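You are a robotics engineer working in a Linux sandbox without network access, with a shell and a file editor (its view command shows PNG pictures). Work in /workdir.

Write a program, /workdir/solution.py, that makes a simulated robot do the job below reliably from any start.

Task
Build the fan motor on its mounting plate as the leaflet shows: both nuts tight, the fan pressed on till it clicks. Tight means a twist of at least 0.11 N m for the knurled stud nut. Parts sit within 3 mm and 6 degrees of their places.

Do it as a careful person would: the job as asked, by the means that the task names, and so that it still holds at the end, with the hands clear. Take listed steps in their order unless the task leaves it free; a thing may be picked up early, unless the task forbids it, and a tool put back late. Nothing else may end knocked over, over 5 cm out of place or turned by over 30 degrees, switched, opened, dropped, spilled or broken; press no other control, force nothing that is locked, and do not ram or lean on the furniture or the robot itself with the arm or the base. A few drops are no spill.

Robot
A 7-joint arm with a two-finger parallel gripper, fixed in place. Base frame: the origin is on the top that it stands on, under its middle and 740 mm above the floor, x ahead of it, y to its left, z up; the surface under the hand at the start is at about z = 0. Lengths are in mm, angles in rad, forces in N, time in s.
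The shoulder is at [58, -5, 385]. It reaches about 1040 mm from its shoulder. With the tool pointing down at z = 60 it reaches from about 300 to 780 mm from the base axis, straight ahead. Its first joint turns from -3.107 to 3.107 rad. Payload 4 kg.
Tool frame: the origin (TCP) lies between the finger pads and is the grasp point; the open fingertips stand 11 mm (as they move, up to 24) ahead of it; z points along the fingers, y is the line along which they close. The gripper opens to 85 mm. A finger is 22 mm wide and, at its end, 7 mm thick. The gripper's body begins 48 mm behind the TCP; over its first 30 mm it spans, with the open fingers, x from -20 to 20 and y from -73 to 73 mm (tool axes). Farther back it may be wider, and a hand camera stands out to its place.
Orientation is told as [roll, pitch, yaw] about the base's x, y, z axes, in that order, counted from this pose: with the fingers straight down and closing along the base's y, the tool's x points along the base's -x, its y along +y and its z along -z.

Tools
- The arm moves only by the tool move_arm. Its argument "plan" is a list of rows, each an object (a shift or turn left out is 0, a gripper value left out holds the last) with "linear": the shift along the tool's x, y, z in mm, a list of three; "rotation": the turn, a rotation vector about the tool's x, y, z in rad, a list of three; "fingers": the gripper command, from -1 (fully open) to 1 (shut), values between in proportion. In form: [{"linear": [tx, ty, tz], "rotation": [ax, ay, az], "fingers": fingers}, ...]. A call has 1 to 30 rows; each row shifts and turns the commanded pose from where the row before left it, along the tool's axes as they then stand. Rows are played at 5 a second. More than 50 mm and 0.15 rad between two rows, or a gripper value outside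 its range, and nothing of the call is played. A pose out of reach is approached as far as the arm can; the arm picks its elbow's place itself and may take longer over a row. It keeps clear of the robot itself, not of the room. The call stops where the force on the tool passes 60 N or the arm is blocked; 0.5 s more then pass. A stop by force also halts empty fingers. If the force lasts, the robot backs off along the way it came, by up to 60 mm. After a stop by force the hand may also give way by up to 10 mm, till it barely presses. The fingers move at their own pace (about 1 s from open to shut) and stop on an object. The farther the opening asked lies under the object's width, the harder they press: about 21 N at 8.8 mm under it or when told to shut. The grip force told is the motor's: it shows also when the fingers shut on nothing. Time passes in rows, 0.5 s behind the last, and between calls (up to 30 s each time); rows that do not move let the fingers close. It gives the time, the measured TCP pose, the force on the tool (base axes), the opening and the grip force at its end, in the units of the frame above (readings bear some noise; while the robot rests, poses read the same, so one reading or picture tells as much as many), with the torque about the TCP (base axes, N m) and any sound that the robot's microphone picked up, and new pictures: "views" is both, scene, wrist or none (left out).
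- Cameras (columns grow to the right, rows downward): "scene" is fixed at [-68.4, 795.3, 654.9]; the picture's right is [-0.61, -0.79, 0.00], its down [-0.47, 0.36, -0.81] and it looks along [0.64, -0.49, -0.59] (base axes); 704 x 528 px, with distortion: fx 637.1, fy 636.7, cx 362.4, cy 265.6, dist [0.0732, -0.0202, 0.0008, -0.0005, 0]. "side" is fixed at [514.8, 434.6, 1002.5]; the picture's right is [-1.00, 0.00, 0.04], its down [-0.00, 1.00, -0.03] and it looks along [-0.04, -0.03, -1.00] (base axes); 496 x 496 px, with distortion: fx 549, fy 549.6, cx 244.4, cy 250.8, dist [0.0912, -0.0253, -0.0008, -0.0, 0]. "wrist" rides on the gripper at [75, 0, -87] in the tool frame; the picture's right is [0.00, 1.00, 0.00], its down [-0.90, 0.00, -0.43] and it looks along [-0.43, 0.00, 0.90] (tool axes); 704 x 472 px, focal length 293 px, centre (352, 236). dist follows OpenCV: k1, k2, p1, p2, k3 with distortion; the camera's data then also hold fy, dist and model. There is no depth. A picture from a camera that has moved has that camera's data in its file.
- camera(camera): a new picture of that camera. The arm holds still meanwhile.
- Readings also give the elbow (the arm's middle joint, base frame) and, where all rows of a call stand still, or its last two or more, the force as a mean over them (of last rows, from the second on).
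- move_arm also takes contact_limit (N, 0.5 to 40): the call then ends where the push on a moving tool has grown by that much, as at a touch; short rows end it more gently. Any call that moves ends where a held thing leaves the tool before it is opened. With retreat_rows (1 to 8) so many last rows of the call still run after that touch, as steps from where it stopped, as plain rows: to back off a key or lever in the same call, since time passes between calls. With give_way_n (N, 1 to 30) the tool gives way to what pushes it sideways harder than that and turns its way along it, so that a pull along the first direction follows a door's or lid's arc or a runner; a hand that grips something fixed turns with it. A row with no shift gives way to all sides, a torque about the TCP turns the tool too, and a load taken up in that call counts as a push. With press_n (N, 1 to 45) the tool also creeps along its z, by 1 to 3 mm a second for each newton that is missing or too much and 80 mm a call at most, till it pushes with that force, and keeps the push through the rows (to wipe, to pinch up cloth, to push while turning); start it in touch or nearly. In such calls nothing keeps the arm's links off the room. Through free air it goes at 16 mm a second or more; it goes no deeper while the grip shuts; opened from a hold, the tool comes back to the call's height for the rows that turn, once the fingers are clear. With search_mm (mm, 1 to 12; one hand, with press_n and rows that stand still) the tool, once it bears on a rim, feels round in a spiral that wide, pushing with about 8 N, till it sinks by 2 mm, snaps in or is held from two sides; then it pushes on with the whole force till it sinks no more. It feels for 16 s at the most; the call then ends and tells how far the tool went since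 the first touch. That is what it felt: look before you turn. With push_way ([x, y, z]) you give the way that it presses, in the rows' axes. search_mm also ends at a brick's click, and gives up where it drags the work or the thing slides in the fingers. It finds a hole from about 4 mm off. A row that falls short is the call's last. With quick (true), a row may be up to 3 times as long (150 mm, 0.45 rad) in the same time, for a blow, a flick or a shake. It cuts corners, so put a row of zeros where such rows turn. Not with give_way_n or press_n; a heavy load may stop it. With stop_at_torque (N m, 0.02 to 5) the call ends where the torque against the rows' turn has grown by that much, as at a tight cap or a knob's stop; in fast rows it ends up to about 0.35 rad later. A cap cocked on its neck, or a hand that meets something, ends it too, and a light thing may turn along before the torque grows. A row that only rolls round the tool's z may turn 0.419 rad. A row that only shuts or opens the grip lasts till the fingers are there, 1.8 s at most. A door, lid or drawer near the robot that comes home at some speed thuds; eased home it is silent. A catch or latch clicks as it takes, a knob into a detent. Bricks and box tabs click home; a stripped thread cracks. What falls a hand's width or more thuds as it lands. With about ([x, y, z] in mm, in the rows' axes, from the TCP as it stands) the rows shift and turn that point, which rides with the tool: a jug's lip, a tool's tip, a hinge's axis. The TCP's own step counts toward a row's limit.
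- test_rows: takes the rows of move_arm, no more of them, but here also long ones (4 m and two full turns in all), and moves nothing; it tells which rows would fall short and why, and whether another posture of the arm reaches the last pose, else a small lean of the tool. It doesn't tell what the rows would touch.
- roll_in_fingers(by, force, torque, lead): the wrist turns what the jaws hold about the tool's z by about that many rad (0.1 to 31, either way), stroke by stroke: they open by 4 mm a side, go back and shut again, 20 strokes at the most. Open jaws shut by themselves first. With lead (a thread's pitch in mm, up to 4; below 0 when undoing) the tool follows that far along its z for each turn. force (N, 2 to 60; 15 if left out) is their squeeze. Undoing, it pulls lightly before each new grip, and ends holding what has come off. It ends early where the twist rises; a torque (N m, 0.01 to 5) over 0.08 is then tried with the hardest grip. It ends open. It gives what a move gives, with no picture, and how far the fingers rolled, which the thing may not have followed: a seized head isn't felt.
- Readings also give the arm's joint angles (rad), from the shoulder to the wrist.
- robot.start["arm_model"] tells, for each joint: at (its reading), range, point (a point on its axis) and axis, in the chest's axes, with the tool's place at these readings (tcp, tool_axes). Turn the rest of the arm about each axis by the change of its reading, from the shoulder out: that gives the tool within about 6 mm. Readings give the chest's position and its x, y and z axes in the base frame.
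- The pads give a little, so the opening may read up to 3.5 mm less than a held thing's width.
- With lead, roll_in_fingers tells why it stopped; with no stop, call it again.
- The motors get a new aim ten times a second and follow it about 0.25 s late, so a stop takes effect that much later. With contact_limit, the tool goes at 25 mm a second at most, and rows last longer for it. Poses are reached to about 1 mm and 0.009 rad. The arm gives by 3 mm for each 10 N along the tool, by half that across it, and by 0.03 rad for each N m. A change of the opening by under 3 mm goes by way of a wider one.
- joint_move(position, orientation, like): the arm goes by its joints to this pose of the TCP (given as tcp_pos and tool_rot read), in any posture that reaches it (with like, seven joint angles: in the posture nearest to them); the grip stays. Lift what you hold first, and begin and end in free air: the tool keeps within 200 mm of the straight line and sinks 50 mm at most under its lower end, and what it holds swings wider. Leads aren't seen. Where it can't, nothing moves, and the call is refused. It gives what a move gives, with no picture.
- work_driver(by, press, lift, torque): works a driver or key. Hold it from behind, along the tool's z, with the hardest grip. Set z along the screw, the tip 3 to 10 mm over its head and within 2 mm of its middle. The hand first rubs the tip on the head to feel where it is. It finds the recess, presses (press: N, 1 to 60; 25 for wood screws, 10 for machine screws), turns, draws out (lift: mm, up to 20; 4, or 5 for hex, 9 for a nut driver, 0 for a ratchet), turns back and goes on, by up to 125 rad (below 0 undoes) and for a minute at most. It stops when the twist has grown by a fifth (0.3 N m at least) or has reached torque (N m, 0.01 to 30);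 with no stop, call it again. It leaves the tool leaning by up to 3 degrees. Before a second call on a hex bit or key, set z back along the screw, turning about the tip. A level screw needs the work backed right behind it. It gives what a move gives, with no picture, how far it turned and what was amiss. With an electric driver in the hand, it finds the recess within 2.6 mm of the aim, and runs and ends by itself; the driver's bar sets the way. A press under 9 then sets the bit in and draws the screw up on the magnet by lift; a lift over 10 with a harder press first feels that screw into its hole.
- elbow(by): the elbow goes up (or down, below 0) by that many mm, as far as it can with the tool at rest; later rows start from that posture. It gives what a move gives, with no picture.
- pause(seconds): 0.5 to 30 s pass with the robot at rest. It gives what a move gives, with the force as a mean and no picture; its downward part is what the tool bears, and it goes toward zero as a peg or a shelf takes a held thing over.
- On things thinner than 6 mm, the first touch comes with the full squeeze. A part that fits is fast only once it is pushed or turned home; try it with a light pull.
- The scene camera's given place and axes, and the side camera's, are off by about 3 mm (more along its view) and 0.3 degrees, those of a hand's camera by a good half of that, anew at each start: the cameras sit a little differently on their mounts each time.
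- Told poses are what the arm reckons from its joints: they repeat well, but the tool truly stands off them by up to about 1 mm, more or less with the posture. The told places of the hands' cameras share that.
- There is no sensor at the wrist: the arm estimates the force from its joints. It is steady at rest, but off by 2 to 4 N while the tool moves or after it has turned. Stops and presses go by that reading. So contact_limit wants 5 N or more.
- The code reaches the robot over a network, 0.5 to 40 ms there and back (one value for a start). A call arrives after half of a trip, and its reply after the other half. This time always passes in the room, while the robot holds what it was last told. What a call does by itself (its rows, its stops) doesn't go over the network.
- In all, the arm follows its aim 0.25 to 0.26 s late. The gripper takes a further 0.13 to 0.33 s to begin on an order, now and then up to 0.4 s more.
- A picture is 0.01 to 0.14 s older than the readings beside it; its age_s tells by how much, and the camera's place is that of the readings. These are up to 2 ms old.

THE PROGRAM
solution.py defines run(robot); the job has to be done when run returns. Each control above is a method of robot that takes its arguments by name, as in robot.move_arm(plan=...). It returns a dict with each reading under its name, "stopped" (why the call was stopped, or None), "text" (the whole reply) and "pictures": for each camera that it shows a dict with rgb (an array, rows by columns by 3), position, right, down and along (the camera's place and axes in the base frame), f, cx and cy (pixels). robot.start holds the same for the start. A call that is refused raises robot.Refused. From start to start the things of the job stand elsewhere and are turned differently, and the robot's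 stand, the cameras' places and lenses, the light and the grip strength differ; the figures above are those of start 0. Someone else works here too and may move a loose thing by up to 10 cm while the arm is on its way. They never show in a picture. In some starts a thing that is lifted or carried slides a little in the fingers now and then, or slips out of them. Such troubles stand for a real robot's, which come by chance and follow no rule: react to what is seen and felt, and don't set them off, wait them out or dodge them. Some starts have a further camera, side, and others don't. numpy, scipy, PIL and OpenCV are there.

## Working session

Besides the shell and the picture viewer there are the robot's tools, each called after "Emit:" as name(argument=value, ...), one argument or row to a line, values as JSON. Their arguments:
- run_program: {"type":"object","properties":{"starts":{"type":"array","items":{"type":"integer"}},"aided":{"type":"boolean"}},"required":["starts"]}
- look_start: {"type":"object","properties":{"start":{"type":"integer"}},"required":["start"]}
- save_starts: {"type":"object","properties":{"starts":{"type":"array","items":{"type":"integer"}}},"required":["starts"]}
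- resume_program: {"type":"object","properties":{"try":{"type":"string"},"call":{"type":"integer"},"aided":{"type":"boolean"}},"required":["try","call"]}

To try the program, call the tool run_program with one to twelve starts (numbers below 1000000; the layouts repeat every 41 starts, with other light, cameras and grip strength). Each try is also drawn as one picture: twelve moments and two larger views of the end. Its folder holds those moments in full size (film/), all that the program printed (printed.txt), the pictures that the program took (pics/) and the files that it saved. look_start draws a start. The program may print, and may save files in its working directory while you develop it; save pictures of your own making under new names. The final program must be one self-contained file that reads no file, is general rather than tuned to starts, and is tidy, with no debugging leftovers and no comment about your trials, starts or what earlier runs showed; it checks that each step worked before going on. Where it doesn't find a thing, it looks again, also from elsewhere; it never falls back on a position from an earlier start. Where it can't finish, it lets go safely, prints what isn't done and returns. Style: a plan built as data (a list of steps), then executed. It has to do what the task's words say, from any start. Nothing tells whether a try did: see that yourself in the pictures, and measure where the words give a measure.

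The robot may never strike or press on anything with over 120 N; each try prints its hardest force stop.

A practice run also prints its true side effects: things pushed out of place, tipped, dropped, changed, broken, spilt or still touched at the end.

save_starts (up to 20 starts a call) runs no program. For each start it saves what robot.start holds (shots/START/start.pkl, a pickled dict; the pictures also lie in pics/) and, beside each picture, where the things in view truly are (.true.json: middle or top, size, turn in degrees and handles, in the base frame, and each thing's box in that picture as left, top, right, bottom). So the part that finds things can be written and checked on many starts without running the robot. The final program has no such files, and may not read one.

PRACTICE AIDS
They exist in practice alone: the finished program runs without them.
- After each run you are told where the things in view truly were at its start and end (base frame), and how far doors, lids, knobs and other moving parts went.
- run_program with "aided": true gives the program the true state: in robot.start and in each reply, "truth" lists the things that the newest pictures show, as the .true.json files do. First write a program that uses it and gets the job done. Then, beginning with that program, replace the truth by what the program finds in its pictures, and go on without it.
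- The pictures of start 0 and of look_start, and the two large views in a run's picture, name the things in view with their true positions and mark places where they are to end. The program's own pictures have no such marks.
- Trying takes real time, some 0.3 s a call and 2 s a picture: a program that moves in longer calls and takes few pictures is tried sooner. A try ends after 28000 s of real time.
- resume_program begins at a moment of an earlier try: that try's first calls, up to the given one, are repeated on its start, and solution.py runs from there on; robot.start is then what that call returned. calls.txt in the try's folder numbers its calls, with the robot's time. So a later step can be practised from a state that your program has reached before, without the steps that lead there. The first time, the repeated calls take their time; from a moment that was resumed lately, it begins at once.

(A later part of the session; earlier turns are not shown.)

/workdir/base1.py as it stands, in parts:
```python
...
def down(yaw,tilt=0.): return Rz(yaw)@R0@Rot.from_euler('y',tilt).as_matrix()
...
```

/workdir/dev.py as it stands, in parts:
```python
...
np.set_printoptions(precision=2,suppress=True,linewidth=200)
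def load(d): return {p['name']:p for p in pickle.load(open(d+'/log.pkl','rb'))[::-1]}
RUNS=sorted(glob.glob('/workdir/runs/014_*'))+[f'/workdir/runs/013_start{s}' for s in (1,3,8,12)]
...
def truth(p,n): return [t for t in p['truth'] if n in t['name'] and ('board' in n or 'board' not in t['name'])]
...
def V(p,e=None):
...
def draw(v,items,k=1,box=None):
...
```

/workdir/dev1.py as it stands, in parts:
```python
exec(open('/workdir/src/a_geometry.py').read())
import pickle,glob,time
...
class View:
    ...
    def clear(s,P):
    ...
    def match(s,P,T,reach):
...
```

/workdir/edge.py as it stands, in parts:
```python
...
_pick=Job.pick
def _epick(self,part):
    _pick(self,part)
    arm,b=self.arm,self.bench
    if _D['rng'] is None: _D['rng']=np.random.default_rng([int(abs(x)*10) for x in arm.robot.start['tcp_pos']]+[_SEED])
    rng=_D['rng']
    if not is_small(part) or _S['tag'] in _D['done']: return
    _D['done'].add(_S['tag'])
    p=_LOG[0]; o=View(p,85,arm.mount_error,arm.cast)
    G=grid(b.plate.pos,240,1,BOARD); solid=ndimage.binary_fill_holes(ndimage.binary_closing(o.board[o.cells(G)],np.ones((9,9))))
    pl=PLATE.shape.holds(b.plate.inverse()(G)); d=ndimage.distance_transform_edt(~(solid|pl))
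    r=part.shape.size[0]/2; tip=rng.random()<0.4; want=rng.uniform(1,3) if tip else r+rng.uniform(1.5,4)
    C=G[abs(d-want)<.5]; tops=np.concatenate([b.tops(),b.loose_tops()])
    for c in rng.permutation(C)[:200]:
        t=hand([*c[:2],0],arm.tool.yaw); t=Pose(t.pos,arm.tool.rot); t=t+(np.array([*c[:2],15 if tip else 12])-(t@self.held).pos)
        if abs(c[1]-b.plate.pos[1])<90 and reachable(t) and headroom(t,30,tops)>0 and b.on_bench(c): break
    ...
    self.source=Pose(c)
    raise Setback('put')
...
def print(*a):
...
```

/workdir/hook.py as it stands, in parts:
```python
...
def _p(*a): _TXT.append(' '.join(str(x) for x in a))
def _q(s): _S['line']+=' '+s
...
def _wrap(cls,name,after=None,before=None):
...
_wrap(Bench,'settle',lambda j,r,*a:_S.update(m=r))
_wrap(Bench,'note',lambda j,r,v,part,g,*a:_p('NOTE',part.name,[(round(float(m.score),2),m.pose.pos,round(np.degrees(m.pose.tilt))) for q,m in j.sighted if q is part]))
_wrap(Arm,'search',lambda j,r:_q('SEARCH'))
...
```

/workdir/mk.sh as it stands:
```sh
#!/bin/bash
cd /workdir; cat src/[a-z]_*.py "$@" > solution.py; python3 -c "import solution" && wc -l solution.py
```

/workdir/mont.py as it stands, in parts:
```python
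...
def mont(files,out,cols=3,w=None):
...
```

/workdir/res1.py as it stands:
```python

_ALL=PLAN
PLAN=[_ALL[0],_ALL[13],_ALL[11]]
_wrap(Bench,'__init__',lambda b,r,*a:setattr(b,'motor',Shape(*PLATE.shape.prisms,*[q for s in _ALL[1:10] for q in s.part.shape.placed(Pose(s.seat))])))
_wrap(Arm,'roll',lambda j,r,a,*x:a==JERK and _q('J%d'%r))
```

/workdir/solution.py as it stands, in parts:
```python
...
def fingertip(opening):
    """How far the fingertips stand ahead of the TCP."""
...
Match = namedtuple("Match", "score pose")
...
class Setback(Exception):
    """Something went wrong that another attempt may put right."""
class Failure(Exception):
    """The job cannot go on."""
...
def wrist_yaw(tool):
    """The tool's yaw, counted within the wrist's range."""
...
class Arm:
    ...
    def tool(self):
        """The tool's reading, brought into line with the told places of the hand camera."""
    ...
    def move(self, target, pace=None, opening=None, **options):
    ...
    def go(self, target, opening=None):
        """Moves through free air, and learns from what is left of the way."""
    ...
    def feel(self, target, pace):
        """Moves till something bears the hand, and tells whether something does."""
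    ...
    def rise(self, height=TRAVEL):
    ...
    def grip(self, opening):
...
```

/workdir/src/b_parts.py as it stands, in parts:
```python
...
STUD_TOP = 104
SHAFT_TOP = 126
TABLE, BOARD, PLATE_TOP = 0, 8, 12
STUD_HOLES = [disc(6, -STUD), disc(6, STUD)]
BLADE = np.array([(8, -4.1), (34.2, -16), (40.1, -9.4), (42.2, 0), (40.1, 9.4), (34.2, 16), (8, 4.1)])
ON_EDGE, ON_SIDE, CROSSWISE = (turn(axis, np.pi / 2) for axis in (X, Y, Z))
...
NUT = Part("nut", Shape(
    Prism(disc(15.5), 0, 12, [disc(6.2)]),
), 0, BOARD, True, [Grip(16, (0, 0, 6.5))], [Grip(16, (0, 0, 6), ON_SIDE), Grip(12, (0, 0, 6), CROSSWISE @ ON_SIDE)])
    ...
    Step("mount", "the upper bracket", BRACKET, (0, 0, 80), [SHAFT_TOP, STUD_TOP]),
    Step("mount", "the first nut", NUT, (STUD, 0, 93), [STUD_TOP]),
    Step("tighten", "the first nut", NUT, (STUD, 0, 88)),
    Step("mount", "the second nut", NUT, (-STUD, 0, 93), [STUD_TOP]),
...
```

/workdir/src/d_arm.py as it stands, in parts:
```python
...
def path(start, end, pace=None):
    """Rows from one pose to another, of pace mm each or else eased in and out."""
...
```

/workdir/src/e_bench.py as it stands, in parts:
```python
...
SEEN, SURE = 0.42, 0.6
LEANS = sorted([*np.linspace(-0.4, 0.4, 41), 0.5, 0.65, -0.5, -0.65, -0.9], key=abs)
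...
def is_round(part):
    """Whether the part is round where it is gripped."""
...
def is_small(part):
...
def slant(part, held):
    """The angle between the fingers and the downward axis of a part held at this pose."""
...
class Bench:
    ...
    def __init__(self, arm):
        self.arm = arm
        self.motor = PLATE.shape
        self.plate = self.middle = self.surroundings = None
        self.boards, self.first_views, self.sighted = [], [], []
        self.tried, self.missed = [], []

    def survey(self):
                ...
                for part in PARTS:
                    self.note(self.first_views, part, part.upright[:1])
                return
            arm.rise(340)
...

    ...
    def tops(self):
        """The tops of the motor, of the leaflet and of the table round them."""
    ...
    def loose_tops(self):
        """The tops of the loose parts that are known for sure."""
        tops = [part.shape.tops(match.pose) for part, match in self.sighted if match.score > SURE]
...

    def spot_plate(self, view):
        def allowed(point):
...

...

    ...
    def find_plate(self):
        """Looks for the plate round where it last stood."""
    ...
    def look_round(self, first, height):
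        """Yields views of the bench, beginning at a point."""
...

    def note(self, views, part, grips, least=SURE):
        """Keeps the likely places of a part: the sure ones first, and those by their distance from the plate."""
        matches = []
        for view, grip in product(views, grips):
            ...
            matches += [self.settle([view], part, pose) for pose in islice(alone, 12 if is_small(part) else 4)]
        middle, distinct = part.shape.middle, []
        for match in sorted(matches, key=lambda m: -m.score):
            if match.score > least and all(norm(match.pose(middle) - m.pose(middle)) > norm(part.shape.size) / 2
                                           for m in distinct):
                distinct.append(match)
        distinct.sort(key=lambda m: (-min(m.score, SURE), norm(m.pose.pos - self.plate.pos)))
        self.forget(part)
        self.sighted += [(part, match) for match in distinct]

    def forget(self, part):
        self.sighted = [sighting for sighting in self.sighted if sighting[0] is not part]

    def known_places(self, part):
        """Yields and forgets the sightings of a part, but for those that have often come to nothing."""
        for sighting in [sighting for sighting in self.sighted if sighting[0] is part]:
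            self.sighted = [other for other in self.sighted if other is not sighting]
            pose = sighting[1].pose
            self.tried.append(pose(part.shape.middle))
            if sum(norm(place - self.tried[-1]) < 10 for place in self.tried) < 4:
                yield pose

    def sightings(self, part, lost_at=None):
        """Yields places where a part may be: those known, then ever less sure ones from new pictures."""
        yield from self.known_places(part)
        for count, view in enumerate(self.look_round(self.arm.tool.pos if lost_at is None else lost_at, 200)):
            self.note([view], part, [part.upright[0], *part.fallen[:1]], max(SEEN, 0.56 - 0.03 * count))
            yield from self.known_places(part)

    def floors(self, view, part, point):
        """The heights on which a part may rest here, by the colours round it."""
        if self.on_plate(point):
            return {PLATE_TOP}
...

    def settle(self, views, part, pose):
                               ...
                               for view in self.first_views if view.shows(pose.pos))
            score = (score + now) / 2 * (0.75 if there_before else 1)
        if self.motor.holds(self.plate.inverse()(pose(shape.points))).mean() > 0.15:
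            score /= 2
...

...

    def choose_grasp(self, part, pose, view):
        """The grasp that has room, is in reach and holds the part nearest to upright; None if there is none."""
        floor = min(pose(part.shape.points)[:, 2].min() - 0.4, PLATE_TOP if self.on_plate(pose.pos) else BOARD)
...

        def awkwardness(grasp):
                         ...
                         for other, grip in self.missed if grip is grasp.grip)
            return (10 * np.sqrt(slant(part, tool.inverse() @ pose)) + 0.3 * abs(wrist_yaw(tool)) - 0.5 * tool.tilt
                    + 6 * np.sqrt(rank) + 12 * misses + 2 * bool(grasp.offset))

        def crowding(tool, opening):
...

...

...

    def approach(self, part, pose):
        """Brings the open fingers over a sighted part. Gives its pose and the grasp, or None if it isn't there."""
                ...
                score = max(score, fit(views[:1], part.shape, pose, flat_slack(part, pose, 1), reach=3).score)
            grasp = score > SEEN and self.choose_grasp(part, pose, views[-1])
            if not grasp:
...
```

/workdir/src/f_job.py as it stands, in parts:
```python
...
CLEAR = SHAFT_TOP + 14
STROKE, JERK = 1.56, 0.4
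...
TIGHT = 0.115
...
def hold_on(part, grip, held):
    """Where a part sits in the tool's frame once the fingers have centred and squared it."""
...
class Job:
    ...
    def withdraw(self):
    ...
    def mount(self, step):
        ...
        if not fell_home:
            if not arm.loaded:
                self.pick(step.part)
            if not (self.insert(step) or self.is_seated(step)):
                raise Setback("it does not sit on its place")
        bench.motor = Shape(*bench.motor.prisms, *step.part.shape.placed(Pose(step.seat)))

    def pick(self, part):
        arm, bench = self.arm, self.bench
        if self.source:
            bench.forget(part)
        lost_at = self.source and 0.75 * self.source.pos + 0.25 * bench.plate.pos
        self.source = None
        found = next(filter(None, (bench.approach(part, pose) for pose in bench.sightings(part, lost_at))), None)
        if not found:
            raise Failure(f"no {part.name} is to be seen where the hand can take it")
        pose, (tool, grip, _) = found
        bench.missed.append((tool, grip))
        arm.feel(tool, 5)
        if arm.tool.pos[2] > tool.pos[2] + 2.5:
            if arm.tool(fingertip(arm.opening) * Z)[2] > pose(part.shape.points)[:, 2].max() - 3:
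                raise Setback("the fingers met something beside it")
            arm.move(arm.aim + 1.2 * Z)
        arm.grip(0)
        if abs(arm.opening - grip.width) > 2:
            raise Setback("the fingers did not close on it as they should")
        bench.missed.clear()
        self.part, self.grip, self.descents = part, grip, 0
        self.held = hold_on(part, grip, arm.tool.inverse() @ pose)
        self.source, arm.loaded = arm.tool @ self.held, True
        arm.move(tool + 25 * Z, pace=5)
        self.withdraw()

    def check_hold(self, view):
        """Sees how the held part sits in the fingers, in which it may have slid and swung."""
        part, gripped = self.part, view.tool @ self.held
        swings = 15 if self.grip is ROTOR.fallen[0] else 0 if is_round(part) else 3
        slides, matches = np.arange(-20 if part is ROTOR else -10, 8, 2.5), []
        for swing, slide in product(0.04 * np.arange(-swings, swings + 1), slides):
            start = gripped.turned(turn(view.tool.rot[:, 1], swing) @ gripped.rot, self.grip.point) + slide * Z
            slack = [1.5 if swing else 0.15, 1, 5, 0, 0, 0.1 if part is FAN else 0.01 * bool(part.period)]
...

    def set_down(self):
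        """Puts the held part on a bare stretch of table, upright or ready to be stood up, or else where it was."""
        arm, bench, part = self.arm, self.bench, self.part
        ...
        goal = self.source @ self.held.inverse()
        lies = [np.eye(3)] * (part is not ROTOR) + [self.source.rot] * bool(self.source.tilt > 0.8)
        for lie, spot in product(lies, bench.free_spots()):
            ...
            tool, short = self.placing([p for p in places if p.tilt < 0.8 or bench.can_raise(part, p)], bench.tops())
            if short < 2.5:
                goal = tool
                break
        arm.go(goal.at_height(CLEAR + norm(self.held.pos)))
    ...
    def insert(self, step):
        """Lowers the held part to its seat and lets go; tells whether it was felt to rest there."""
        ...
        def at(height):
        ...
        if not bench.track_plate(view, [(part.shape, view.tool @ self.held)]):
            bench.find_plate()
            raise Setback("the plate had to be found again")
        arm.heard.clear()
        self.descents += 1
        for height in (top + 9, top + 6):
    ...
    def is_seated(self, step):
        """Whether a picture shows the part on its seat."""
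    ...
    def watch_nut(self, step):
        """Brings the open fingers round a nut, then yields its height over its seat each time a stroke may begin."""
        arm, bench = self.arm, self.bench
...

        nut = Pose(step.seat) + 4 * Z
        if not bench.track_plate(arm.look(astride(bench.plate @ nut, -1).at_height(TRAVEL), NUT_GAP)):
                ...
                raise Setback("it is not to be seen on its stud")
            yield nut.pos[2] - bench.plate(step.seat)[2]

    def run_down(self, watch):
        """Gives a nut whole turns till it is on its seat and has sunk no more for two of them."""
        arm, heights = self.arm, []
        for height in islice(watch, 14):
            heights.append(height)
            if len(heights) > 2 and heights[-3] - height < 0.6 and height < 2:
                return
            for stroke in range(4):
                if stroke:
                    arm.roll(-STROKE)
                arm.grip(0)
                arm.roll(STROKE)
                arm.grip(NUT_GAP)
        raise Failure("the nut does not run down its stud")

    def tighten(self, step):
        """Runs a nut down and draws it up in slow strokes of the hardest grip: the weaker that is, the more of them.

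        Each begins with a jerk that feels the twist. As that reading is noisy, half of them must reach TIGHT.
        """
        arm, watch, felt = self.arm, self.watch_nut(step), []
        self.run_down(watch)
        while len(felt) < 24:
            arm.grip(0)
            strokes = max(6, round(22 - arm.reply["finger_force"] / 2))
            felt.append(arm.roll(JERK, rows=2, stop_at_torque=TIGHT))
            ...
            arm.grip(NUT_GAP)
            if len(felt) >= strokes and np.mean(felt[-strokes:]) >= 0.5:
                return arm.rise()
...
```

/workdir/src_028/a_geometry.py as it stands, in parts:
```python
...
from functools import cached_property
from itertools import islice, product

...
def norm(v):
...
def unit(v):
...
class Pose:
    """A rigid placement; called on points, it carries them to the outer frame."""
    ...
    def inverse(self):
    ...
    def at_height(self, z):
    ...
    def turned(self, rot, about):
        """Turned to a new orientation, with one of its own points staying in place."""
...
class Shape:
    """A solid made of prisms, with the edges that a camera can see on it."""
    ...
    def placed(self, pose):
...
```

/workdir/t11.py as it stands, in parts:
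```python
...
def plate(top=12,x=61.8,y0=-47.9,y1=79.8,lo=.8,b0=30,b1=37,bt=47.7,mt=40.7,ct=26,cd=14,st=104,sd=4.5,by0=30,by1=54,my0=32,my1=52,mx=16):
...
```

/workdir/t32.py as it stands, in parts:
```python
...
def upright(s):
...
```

```bash
cd /workdir; sed -E 's/[0-9]+\.[0-9]+\/[0-9]+\///g' runs/039_start73/sum.txt | tail -1; grep -c heard runs/039_start73/trace.txt; sed -n 125,219p src/c_vision.py
```

```text
886 0nut_tighten P0.80(1.4 0.3 -81 -81 -81 -80 -79 -77 -76 -112 -114 J1 -120 J1 -125 J1 -130 J1 -134 J1 -138 J1 -141 J1 -144 J1 -146 J1 -148 J1 -150 J0 -152 J1 -154 J1 -155 J0 -157 J1 -158 J1 -159 J1 -160 J0 -161 J1 -162 J0 -163 J1 -164 J0 -165
0
        """How well the picture's edge directions agree with a shape's, for each shift in pixels."""
        _, pixels, normals = self.edges(shape, pose, rough=True)
        some, stride = slice(None, None, len(pixels) // 70 + 1), np.array([1, self.size[0]])
        index = np.round(pixels[some]).astype(int) @ stride + (shifts @ stride)[:, None]
        return (self.directions.take(index, mode="clip") @ (normals[some] @ [1, -1j]) ** 2).real / index.shape[1]

    def aligned(self, shape, pose, reach=8):
        """The pose, shifted on its level by a few pixels to where the picture is most like the shape."""
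        shifts = np.mgrid[-reach:reach + 1, -reach:reach + 1].reshape(2, -1).T
        middle, shift = pose(shape.middle), shifts[self.likeness(shape, pose, shifts).argmax()]
        return pose + (self.on_plane(self.project(middle) + shift, middle[2]) - middle)


Match = namedtuple("Match", "score pose")


def fit(views, shape, pose, slack, blockers=(), reach=5, heading=0.0, mount_slack=np.zeros(6)):
    """Moves a shape till its edges lie on the pictures' edges.

    slack holds the uncertainty of its shift and turn, in axes turned by heading; mount_slack holds
    that of the camera on the hand. The score is the share of its edges that the pictures bear out.
    """
    scale, change, score = np.diag(np.r_[slack, mount_slack]), np.zeros(12), 0
    scale[:6] = np.kron(np.eye(2), turn(Z, heading)) @ scale[:6]
    mount_error = views[0].mount_error
    for reach in (reach, reach, 0.5 * reach + 1, 3, 2, 2):
        now = Pose(pose.pos + change[:3], turn(change[3:6]) @ pose.rot)
        rows = []
        for view in views:
            view.correct(mount_error + change[6:])
            points, pixels, normals = view.edges(shape, now, blockers)
            if len(points) >= 8:
                seen = view.camera.inverse()(points)
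                local = view.focal / seen[:, 2:] * np.c_[normals, -(normals * seen[:, :2]).sum(1) / seen[:, 2]]
                pull = local @ view.camera.rot.T
                offset, strength = view.nearest_edges(pixels, normals, reach)
                rows.append(np.c_[offset, strength, pull, np.cross(points - now.pos, pull),
                                  -local, -np.cross(seen, local)])
        if not rows:
            return Match(0, pose)
        rows = np.concatenate(rows)
        offset, strength, slopes = rows[:, 0], rows[:, 1] ** 2, rows[:, 2:]
        score = np.mean(strength / (strength + 36) * np.exp(-(offset / 0.8) ** 2))
        weighted = (slopes @ scale).T * strength / (strength + 100) / (1 + (4 * offset / reach) ** 2)
        change = scale @ np.linalg.solve(weighted @ slopes @ scale + np.eye(12), weighted @ (offset + slopes @ change))
    return Match(score, Pose(pose.pos + change[:3], turn(change[3:6]) @ pose.rot))


def best(matches):
    return max(matches, key=lambda match: match.score, default=Match(0, None))


def flat_slack(part, pose, shift=5):
    """The uncertainty of a part that rests on something level."""
    return [shift, shift, 0, 0, 0, 0.02 * shift if part.period or pose.tilt > 1 else 0]


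def resting(part, rot, floor):
    """The height of a part's origin when it lies on a floor, turned by rot."""
    return floor if rot[2, 2] > 0.9 else floor + 0.5 - (part.shape.points @ rot[2]).min()


def guesses(view, part, floor, allowed, lie=np.eye(3), count=40):
    """The likeliest poses, all over a picture, of a part that rests on a floor at an allowed place."""
    shape, height = part.shape, resting(part, lie, floor)
    period = part.period if lie[2, 2] > 0.9 else np.pi * (2 - part.reversible)
    extent = norm(np.ptp(shape.edges[:, 0] @ lie.T, axis=0)[:2])
    level = np.median(shape.outline(Pose(height * Z, lie), 1000 * Z)[0][:, 2])
    yaw_step = min(7 * (view.camera.pos[2] - level) / view.focal / extent, 0.25)
    rots = [turn(Z, yaw) @ lie for yaw in np.linspace(0, period, int(period / yaw_step) + 1, endpoint=False)]
    tile = 48 if extent > 45 else 20
    shifts = np.mgrid[0:tile:2, 0:tile:2].reshape(2, -1).T - tile // 2

    def under(pixel, rot):
        return Pose(view.on_plane(pixel, level) - rot @ shape.middle, rot).at_height(height)

    found = []
    for column, row in np.mgrid[0:view.size[0]:tile, 0:int(0.7 * view.size[1]):tile].reshape(2, -1).T:
        if np.count_nonzero(~view.ground[row:row + tile, column:column + tile]) >= 8:
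            middle = np.array([column, row]) + tile // 2
            for rot in rots:
                scores = view.likeness(shape, under(middle, rot), shifts)
                found.append((scores.max(), middle + shifts[scores.argmax()], rot))

    poses = []
    for _, pixel, rot in sorted(found, key=lambda f: -f[0])[:30 * count]:
        pose = under(pixel, rot)
        known = any(norm(pose.pos - p.pos) < 8 and norm(pose.rot[0] - p.rot[0]) < 0.4 for p in poses)
        if not known and allowed(pose(shape.middle)) and view.shows(pose(shape.edges[:, 0])).mean() > 0.7:
            poses.append(pose)
        if len(poses) == count:
            break
    return poses
```

```bash
cd /workdir
for s in 74 78 73; do echo == $s; grep -E "NOTE spacer|=====" runs/036_start$s/trace.txt | sed -E 's/array//g; s/ +/ /g; s/\.[0-9]? ?,/,/g; s/\.[0-9]? ?\]/]/g' | grep -v -E "frame|coil|rotor|bracket|nut" | cut -c1-260 | head -14; done
```

```text
== 74
NOTE spacer [(0.87, ([307, 295, 8]), 0), (0.86, ([302, 343, 8]), 0), (0.84, ([265, 291, 8]), 0), (0.91, ([260, 338, 8]), 0)]
===== 1spacer_mount
===== 1spacer_mount
NOTE spacer [(0, ([543, 390, 0]), 0), (0.58, ([612, 363, 14]), 90)]
===== 2spacer_mount
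NOTE spacer []
NOTE spacer []
NOTE spacer [(0.51, ([611, 361, 14]), 90), (0, ([575, 366, 14]), 90)]
NOTE spacer [(0.86, ([302, 342, 8]), 0), (0.88, ([265, 291, 8]), 0), (0.96, ([260, 338, 8]), 0)]
===== 2spacer_mount
NOTE spacer [(0.83, ([265, 292, 8]), 0), (0.97, ([259, 339, 8]), 0)]
===== 6spacer_mount
===== 6spacer_mount
NOTE spacer [(0.91, ([562, 218, 0]), 0)]
== 78
NOTE spacer [(0.79, ([326, 305, 8]), 0), (0.81, ([327, 258, 8]), 0), (0.92, ([284, 304, 8]), 0), (0.91, ([285, 257, 8]), 0)]
===== 1spacer_mount
===== 1spacer_mount
NOTE spacer [(0.92, ([510, 274, 0]), 0), (0.61, ([572, 382, 14]), 90)]
===== 2spacer_mount
===== 2spacer_mount
NOTE spacer []
NOTE spacer []
NOTE spacer [(0.82, ([327, 258, 8]), 0), (0.61, ([570, 382, 14]), 90), (0.58, ([611, 383, 14]), 90)]
===== 2spacer_mount
NOTE spacer [(0.92, ([352, 326, 0]), 0), (0.91, ([284, 304, 8]), 0), (0.79, ([285, 257, 8]), 0), (0.57, ([574, 383, 14]), 90)]
===== 6spacer_mount
===== 6spacer_mount
NOTE spacer [(0.61, ([523, 393, 6]), 90), (0.58, ([571, 383, 14]), 90)]
== 73
NOTE spacer [(0.89, ([313, 289, 8]), 0), (0.94, ([305, 336, 8]), 0), (0.93, ([271, 282, 8]), 0), (0.94, ([263, 329, 8]), 0)]
===== 1spacer_mount
===== 1spacer_mount
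NOTE spacer [(0.63, ([507, 368, 6]), 90), (0.59, ([611, 396, 14]), 90)]
===== 1spacer_mount
NOTE spacer [(0.68, ([433, 456, 6]), 90)]
===== 2spacer_mount
NOTE spacer [(0.56, ([570, 396, 14]), 90)]
NOTE spacer [(0.62, ([609, 395, 14]), 90), (0.57, ([569, 379, 14]), 90), (0.54, ([573, 396, 14]), 90)]
NOTE spacer [(0.56, ([585, 170, 0]), 0)]
NOTE spacer [(0.92, ([305, 335, 8]), 0), (0.91, ([271, 282, 8]), 0), (0.94, ([263, 328, 8]), 0), (0.48, ([293, 147, 8]), 0), (0.47, ([284, 393, 8]), 0)]
===== 2spacer_mount
NOTE spacer [(0.89, ([337, 316, 0]), 0), (0.62, ([568, 396, 14]), 90), (0.84, ([271, 282, 8]), 0), (0.93, ([263, 329, 8]), 0)]
===== 6spacer_mount
```

```bash
cd /workdir && cat > t46.py <<'E'
from dev import *
got={}
for d in sorted(glob.glob('runs/02[1-5]_start*')+glob.glob('runs/036_start*')):
    if not os.path.exists(d+'/log.pkl'): continue
    L=pickle.load(open(d+'/log.pkl','rb'))
    for n in ('spacer','bracket'):
        f={}
        for p in L:
            if p['tcp'][2]<90 and n in p['name'] and p['R'][2,2]<-.95:
                T=truth(p,n)
                if not T: continue
                t=min(T,key=lambda t:norm(np.subtract(t['centre'],p['tcp'])))
                if norm(np.subtract(t['centre'],p['tcp'])[:2])<25 and t['tilt'] in (0,179,180):
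                    f[t['tilt']>90]=draw(V(p),[],6 if n=='spacer' else 2,(np.array(t['centre']),30 if n=='spacer' else 90))
        if len(f)==2: got.setdefault(n,[]).append((f[False],f[True]))
print({k:len(v) for k,v in got.items()})
P=got['spacer'][:3]+got.get('bracket',[])[:1]
mont([p[0] for p in P]+[p[1] for p in P],'v/n.png',len(P))
E
python t46.py
```

```text
{'bracket': 1, 'spacer': 1}
```

View /workdir/v/n.png

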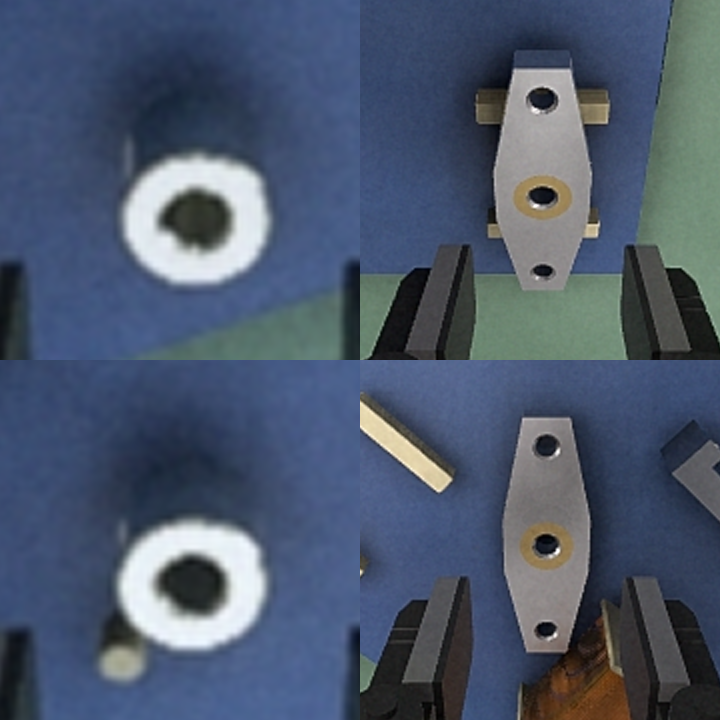

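```bash
cd /workdir && python - <<'E'
def sub(f,a,b):
    s=open(f).read(); assert s.count(a)==1,(f,a,s.count(a)); open(f,'w').write(s.replace(a,b))
def span(f,a,b,new):
    s=open(f).read(); i=s.index(a); j=s.index(b,i); open(f,'w').write(s[:i]+new+s[j:])
sub('src/a_geometry.py','import islice, product','import chain, islice, product')
f='src/e_bench.py'
sub(f,'self.boards, self.first_views, self.sighted = [], [], []','self.boards, self.first_views, self.laid_out, self.holders = [], [], [], []')
sub(f,'''                    self.note(self.first_views, part, part.upright[:1])
''','''                    places = self.new_places(self.first_views, part, part.upright[:1], SURE)
                    self.laid_out += [(part, pose) for pose in places]
                    self.holders += [part.shape.tops(pose)[:, :2] for pose in places if not is_round(part)]
''')
span(f,'        """The tops of the loose parts that','    def spot_plate','''        """The tops of the parts that are still laid out."""
        return np.concatenate([np.empty((0, 3)), *(part.shape.tops(pose) for part, pose in self.laid_out)])

''')
span(f,'    def note(','        matches = []','''    def new_places(self, views, part, grips, least):
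        """The likely places of a part that aren't known yet: the sure ones first, by their distance from the plate."""
''')
span(f,'        middle, distinct = part.shape.middle, []','    def floors(','''        middle, distinct = part.shape.middle, []
        taken = [pose(middle) for kind, pose in self.laid_out if kind is part]
        for score, pose in sorted(matches, key=lambda match: -match.score):
            if score > least and all(norm(pose(middle) - place) > norm(part.shape.size) / 2 for place in taken):
                distinct.append(Match(min(score, SURE), pose))
                taken.append(pose(middle))
        return [pose for _, pose in sorted(distinct, key=lambda m: (-m.score, norm(m.pose.pos - self.plate.pos)))]

    def known_places(self, part):
        """Yields and forgets the places where parts of this kind were laid out."""
        for pose in [pose for kind, pose in self.laid_out if kind is part]:
            self.laid_out = [other for other in self.laid_out if other[1] is not pose]
            yield pose

    def sightings(self, part, lost_at=None):
        """Yields places where a part may be: those known, then ever less sure ones from new pictures.

        A lost part is first looked for all round, before another of its kind is taken.
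        """
        if lost_at is None:
            yield from self.known_places(part)
        grips = [part.upright[0], *part.fallen[:1]]
        for count, view in enumerate(self.look_round(self.arm.tool.pos if lost_at is None else lost_at, 200)):
            for pose in self.new_places([view], part, grips, max(SEEN, 0.56 - 0.03 * count)):
                self.tried.append(pose(part.shape.middle))
                if sum(norm(place - self.tried[-1]) < 10 for place in self.tried) < 3 + count // 3:
                    yield pose
            if count == 3:
                yield from self.known_places(part)

''')
sub(f,'''            score = (score + now) / 2 * (0.75 if there_before else 1)
''','''            at_holder = any(norm(holder - pose(shape.middle)[:2]).min() < 10 for holder in self.holders)
            score = (score + now) / 2 * (0.75 if there_before or (at_holder and is_small(part)) else 1)
''')
sub(f,'''    def choose_grasp(self, part, pose, view):
        """The grasp that has room, is in reach and holds the part nearest to upright; None if there is none."""''','''    def choose_grasp(self, part, pose, view, wanted_slant):
        """The grasp that has room, is in reach and holds the part nearest to a slant; None if there is none."""''')
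sub(f,'''            return (10 * np.sqrt(slant(part, tool.inverse() @ pose)) + 0.3 * abs(wrist_yaw(tool)) - 0.5 * tool.tilt
                    + 6 * np.sqrt(rank) + 12 * misses + 2 * bool(grasp.offset))
''','''            return (10 * np.sqrt(abs(slant(part, tool.inverse() @ pose) - wanted_slant)) + 0.3 * abs(wrist_yaw(tool))
                    - 0.5 * tool.tilt + 6 * np.sqrt(rank) + 12 * misses + 2 * bool(grasp.offset))
''')
sub(f,'def approach(self, part, pose):','def approach(self, part, pose, wanted_slant):')
sub(f,'self.choose_grasp(part, pose, views[-1])','self.choose_grasp(part, pose, views[-1], wanted_slant)')

f='src/b_parts.py'
sub(f,'SHAFT_TOP = 126\n','SHAFT_TOP = 126\nNUT_START, NUT_SEAT = 93, 88\n')
s=open(f).read().replace('STUD, 0, 93)','STUD, 0, NUT_START)').replace('STUD, 0, 88)','STUD, 0, NUT_SEAT)'); open(f,'w').write(s)

f='src/f_job.py'
span(f,'''            if not arm.loaded:
                self.pick(step.part)''','    def check_hold','''            if not arm.loaded:
                lost_at = self.source and 0.75 * self.source.pos + 0.25 * bench.plate.pos
                self.pick(step.part, bench.sightings(step.part, lost_at))
            felt = self.insert(step)
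            if step.part is NUT:
                self.check_thread(step)
            elif not (felt or self.is_seated(step)):
                raise Setback("it does not sit on its place")
        bench.motor = Shape(*bench.motor.prisms, *step.part.shape.placed(Pose(step.seat)))

    def pick(self, part, places, wanted_slant=0.0):
        """Takes a part from the first of these places where it turns out to be."""
        arm, bench = self.arm, self.bench
        found = next(filter(None, (bench.approach(part, pose, wanted_slant) for pose in places)), None)
        if not found:
            raise Failure(f"no {part.name} is to be seen where the hand can take it")
        self.source, (tool, grip, _) = found
        bench.missed.append((tool, grip))
        arm.feel(tool, 5)
        if arm.tool.pos[2] > tool.pos[2] + 2.5:
            if arm.tool(fingertip(arm.opening) * Z)[2] > self.source(part.shape.points)[:, 2].max() - 3:
                raise Setback("the fingers met something beside it")
            arm.move(arm.aim + 1.2 * Z)
        self.lift(part, grip)

    def lift(self, part, grip):
        """Shuts the fingers on the part that lies between them, and raises it."""
        arm = self.arm
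        arm.grip(0)
        if abs(arm.opening - grip.width) > 2:
            raise Setback("the fingers did not close on it as they should")
        self.bench.missed.clear()
        self.part, self.grip, self.descents = part, grip, 0
        self.held = hold_on(part, grip, arm.tool.inverse() @ self.source)
        self.source, arm.loaded = arm.tool @ self.held, True
        arm.move(arm.aim + 25 * Z, pace=5)
        self.withdraw()

''')
sub(f,'''    def set_down(self):
        """Puts the held part on a bare stretch of table, upright or ready to be stood up, or else where it was."""''','''    def set_down(self, lies=(), fall=2.5):
        """Puts the held part on a bare stretch of table, upright or ready to be stood up, or else where it was."""''')
sub(f,'lies = [np.eye(3)] * (part','lies = lies or [np.eye(3)] * (part')
sub(f,'''            if short < 2.5:
                goal = tool
''','''            if short < fall:
                goal, self.source = tool, tool @ self.held
''')
sub(f,'''            bench.find_plate()
            raise Setback("the plate had to be found again")
        arm.heard.clear()''','''            bench.find_plate()
            arm.go(at(CLEAR + 80))
            arm.go(at(CLEAR))
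        arm.heard.clear()''')
sub(f,'then yields its height over its seat each time a stroke may begin','then yields its pose each time that a stroke may begin')
sub(f,'nut = Pose(step.seat) + 4 * Z','nut = Pose(step.seat).at_height(NUT_START - 1)')
sub(f,'''            yield nut.pos[2] - bench.plate(step.seat)[2]
''','''            yield nut

    def check_thread(self, step):
        """Takes a nut off again if it has dropped past the start of the thread, as it does when it is upside down."""
        self.source = next(self.watch_nut(step))
        if self.source.pos[2] < (NUT_START + NUT_SEAT) / 2:
            self.arm.feel(self.arm.aim + -4 * Z, 2)
            self.lift(NUT, NUT.upright[0])
            self.turn_over()
            raise Setback("it had to be turned over")
        self.arm.rise()

    def turn_over(self):
        """Lays the held nut on its side, and takes it up again from its other end."""
        bench, one_way_nut = self.bench, NUT._replace(reversible=False)
        self.set_down()
        self.pick(NUT, chain([self.source], bench.sightings(NUT, self.source.pos)), wanted_slant=abs(LEANS[-1]))
        axis = -self.held.rot[:, 2]
        side = unit(Z - axis * axis[2])
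        self.part, self.held = one_way_nut, self.held.turned(np.c_[side, np.cross(axis, side), axis], NUT.shape.middle)
        self.set_down([ON_SIDE], fall=10)
        self.pick(one_way_nut, chain([self.source], bench.sightings(NUT, self.source.pos)))
''')
sub(f,'''        for height in islice(watch, 14):
            heights.append(height)
            if len(heights) > 2 and heights[-3] - height < 0.6 and height < 2:
''','''        for nut in islice(watch, 14):
            heights.append(nut.pos[2] - self.bench.plate.pos[2] - NUT_SEAT)
            if len(heights) > 2 and heights[-3] - heights[-1] < 0.6 and heights[-1] < 2:
''')
sub(f,'if self.source.pos[2] < (NUT_START','if self.source.pos[2] - self.bench.plate.pos[2] < (NUT_START')
sub(f,'np.mean(felt[-strokes:]) >= 0.5','np.mean(felt) > 0.5')
sub(f,'As that reading is noisy, half of them must reach TIGHT.','As that reading is noisy, most of them must reach TIGHT.')
sub(f,'strokes = max(6, round(22 - arm.reply["finger_force"] / 2))','strokes = max(6, 22 - arm.reply["finger_force"] / 2)')
sub(f,'while len(felt) < 24:','while len(felt) < 30:')
sub('hook.py',"""_wrap(Bench,'note',lambda j,r,v,part,g,*a:_p('NOTE',part.name,[(round(float(m.score),2),m.pose.pos,round(np.degrees(m.pose.tilt))) for q,m in j.sighted if q is part]))""","""_wrap(Bench,'new_places',lambda j,r,v,part,g,*a:_p('NOTE',part.name,[(m.pos.astype(int).tolist(),round(np.degrees(m.tilt))) for m in r]))
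_wrap(Arm,'roll',lambda j,r,a,*x:a==JERK and _q('J%d'%r))
_wrap(Job,'turn_over',before=lambda j:_q('TURN'))
_wrap(Job,'check_thread',lambda j,*a:_q('z%.1f'%j.source.pos[2]))""")
sub('res1.py',"_wrap(Arm,'roll',lambda j,r,a,*x:a==JERK and _q('J%d'%r))\n","")
E
./mk.sh; awk 'length>120{print FILENAME": "FNR}' src/*.py; python -m pyflakes solution.py 2>&1 | head; cat runs/02[69]_start*/sum.txt | grep tighten | grep -oE "\([-0-9. ]+ 9[0-9.]+/" | awk '{print $3}' | sort | sed -n '1p;$p'
```

```text
1335 solution.py
python3.13: No module named pyflakes
92.12/
94.03/
```

```bash
cd /workdir
python - <<'E'
s=open('edge.py').read()
s=s.replace("def _epick(self,part):\n    _pick(self,part)","def _epick(self,part,*a,**k):\n    _pick(self,part,*a,**k)")
s=s.replace("    p=_LOG[0];","    if part is NUT and rng.random()<_FLIP: return self.turn_over()\n    if rng.random()>_PUT: return\n    p=_LOG[0];").replace("_SEED=1","_SEED=2; _FLIP=.8; _PUT=.45").replace("rng.random()<0.4","rng.random()<0.7")
open('edge.py','w').write(s)
E
cat > esum.sh <<'E'
for d in runs/$1_start*; do echo -n "== $d"; grep -E "${2:-spacer|nut}" $d/sum.txt | sed -E 's/^[0-9]+ //; s/ P0\.[5-9][0-9]\([-0-9. ]+/ /g; s/A0\.[0-9]+\([^)]*\) g1[36]\/0\/0.00 (PUT|TURN)/\1/; s/<< put.>>//; s/\([-0-9. ]+\)//g; s/it had to be put down for a better grip/regrip/; s/the fingers met something beside it/met/; s/ shortinf//g; s/ g1[36]\/0\/0.00//g; s/it had to be turned over/turned/; s/The motor is built.*/OK/; s/the fingers did not close on it as they should/noclose/; s/it slipped out of the fingers/slip/; s/ H0\.[4-9][0-9]s[-0-9.]+//g' | awk '{k=$1; $1=""; if(k!=p){printf "\n%s",k}; p=k; printf "%s |",$0}' | grep -vE "^[0-9a-z]+ A0\.[0-9]+ F1 \|$" | cut -c1-460; done
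E
./mk.sh hook.py edge.py
```

```text
1435 solution.py
```

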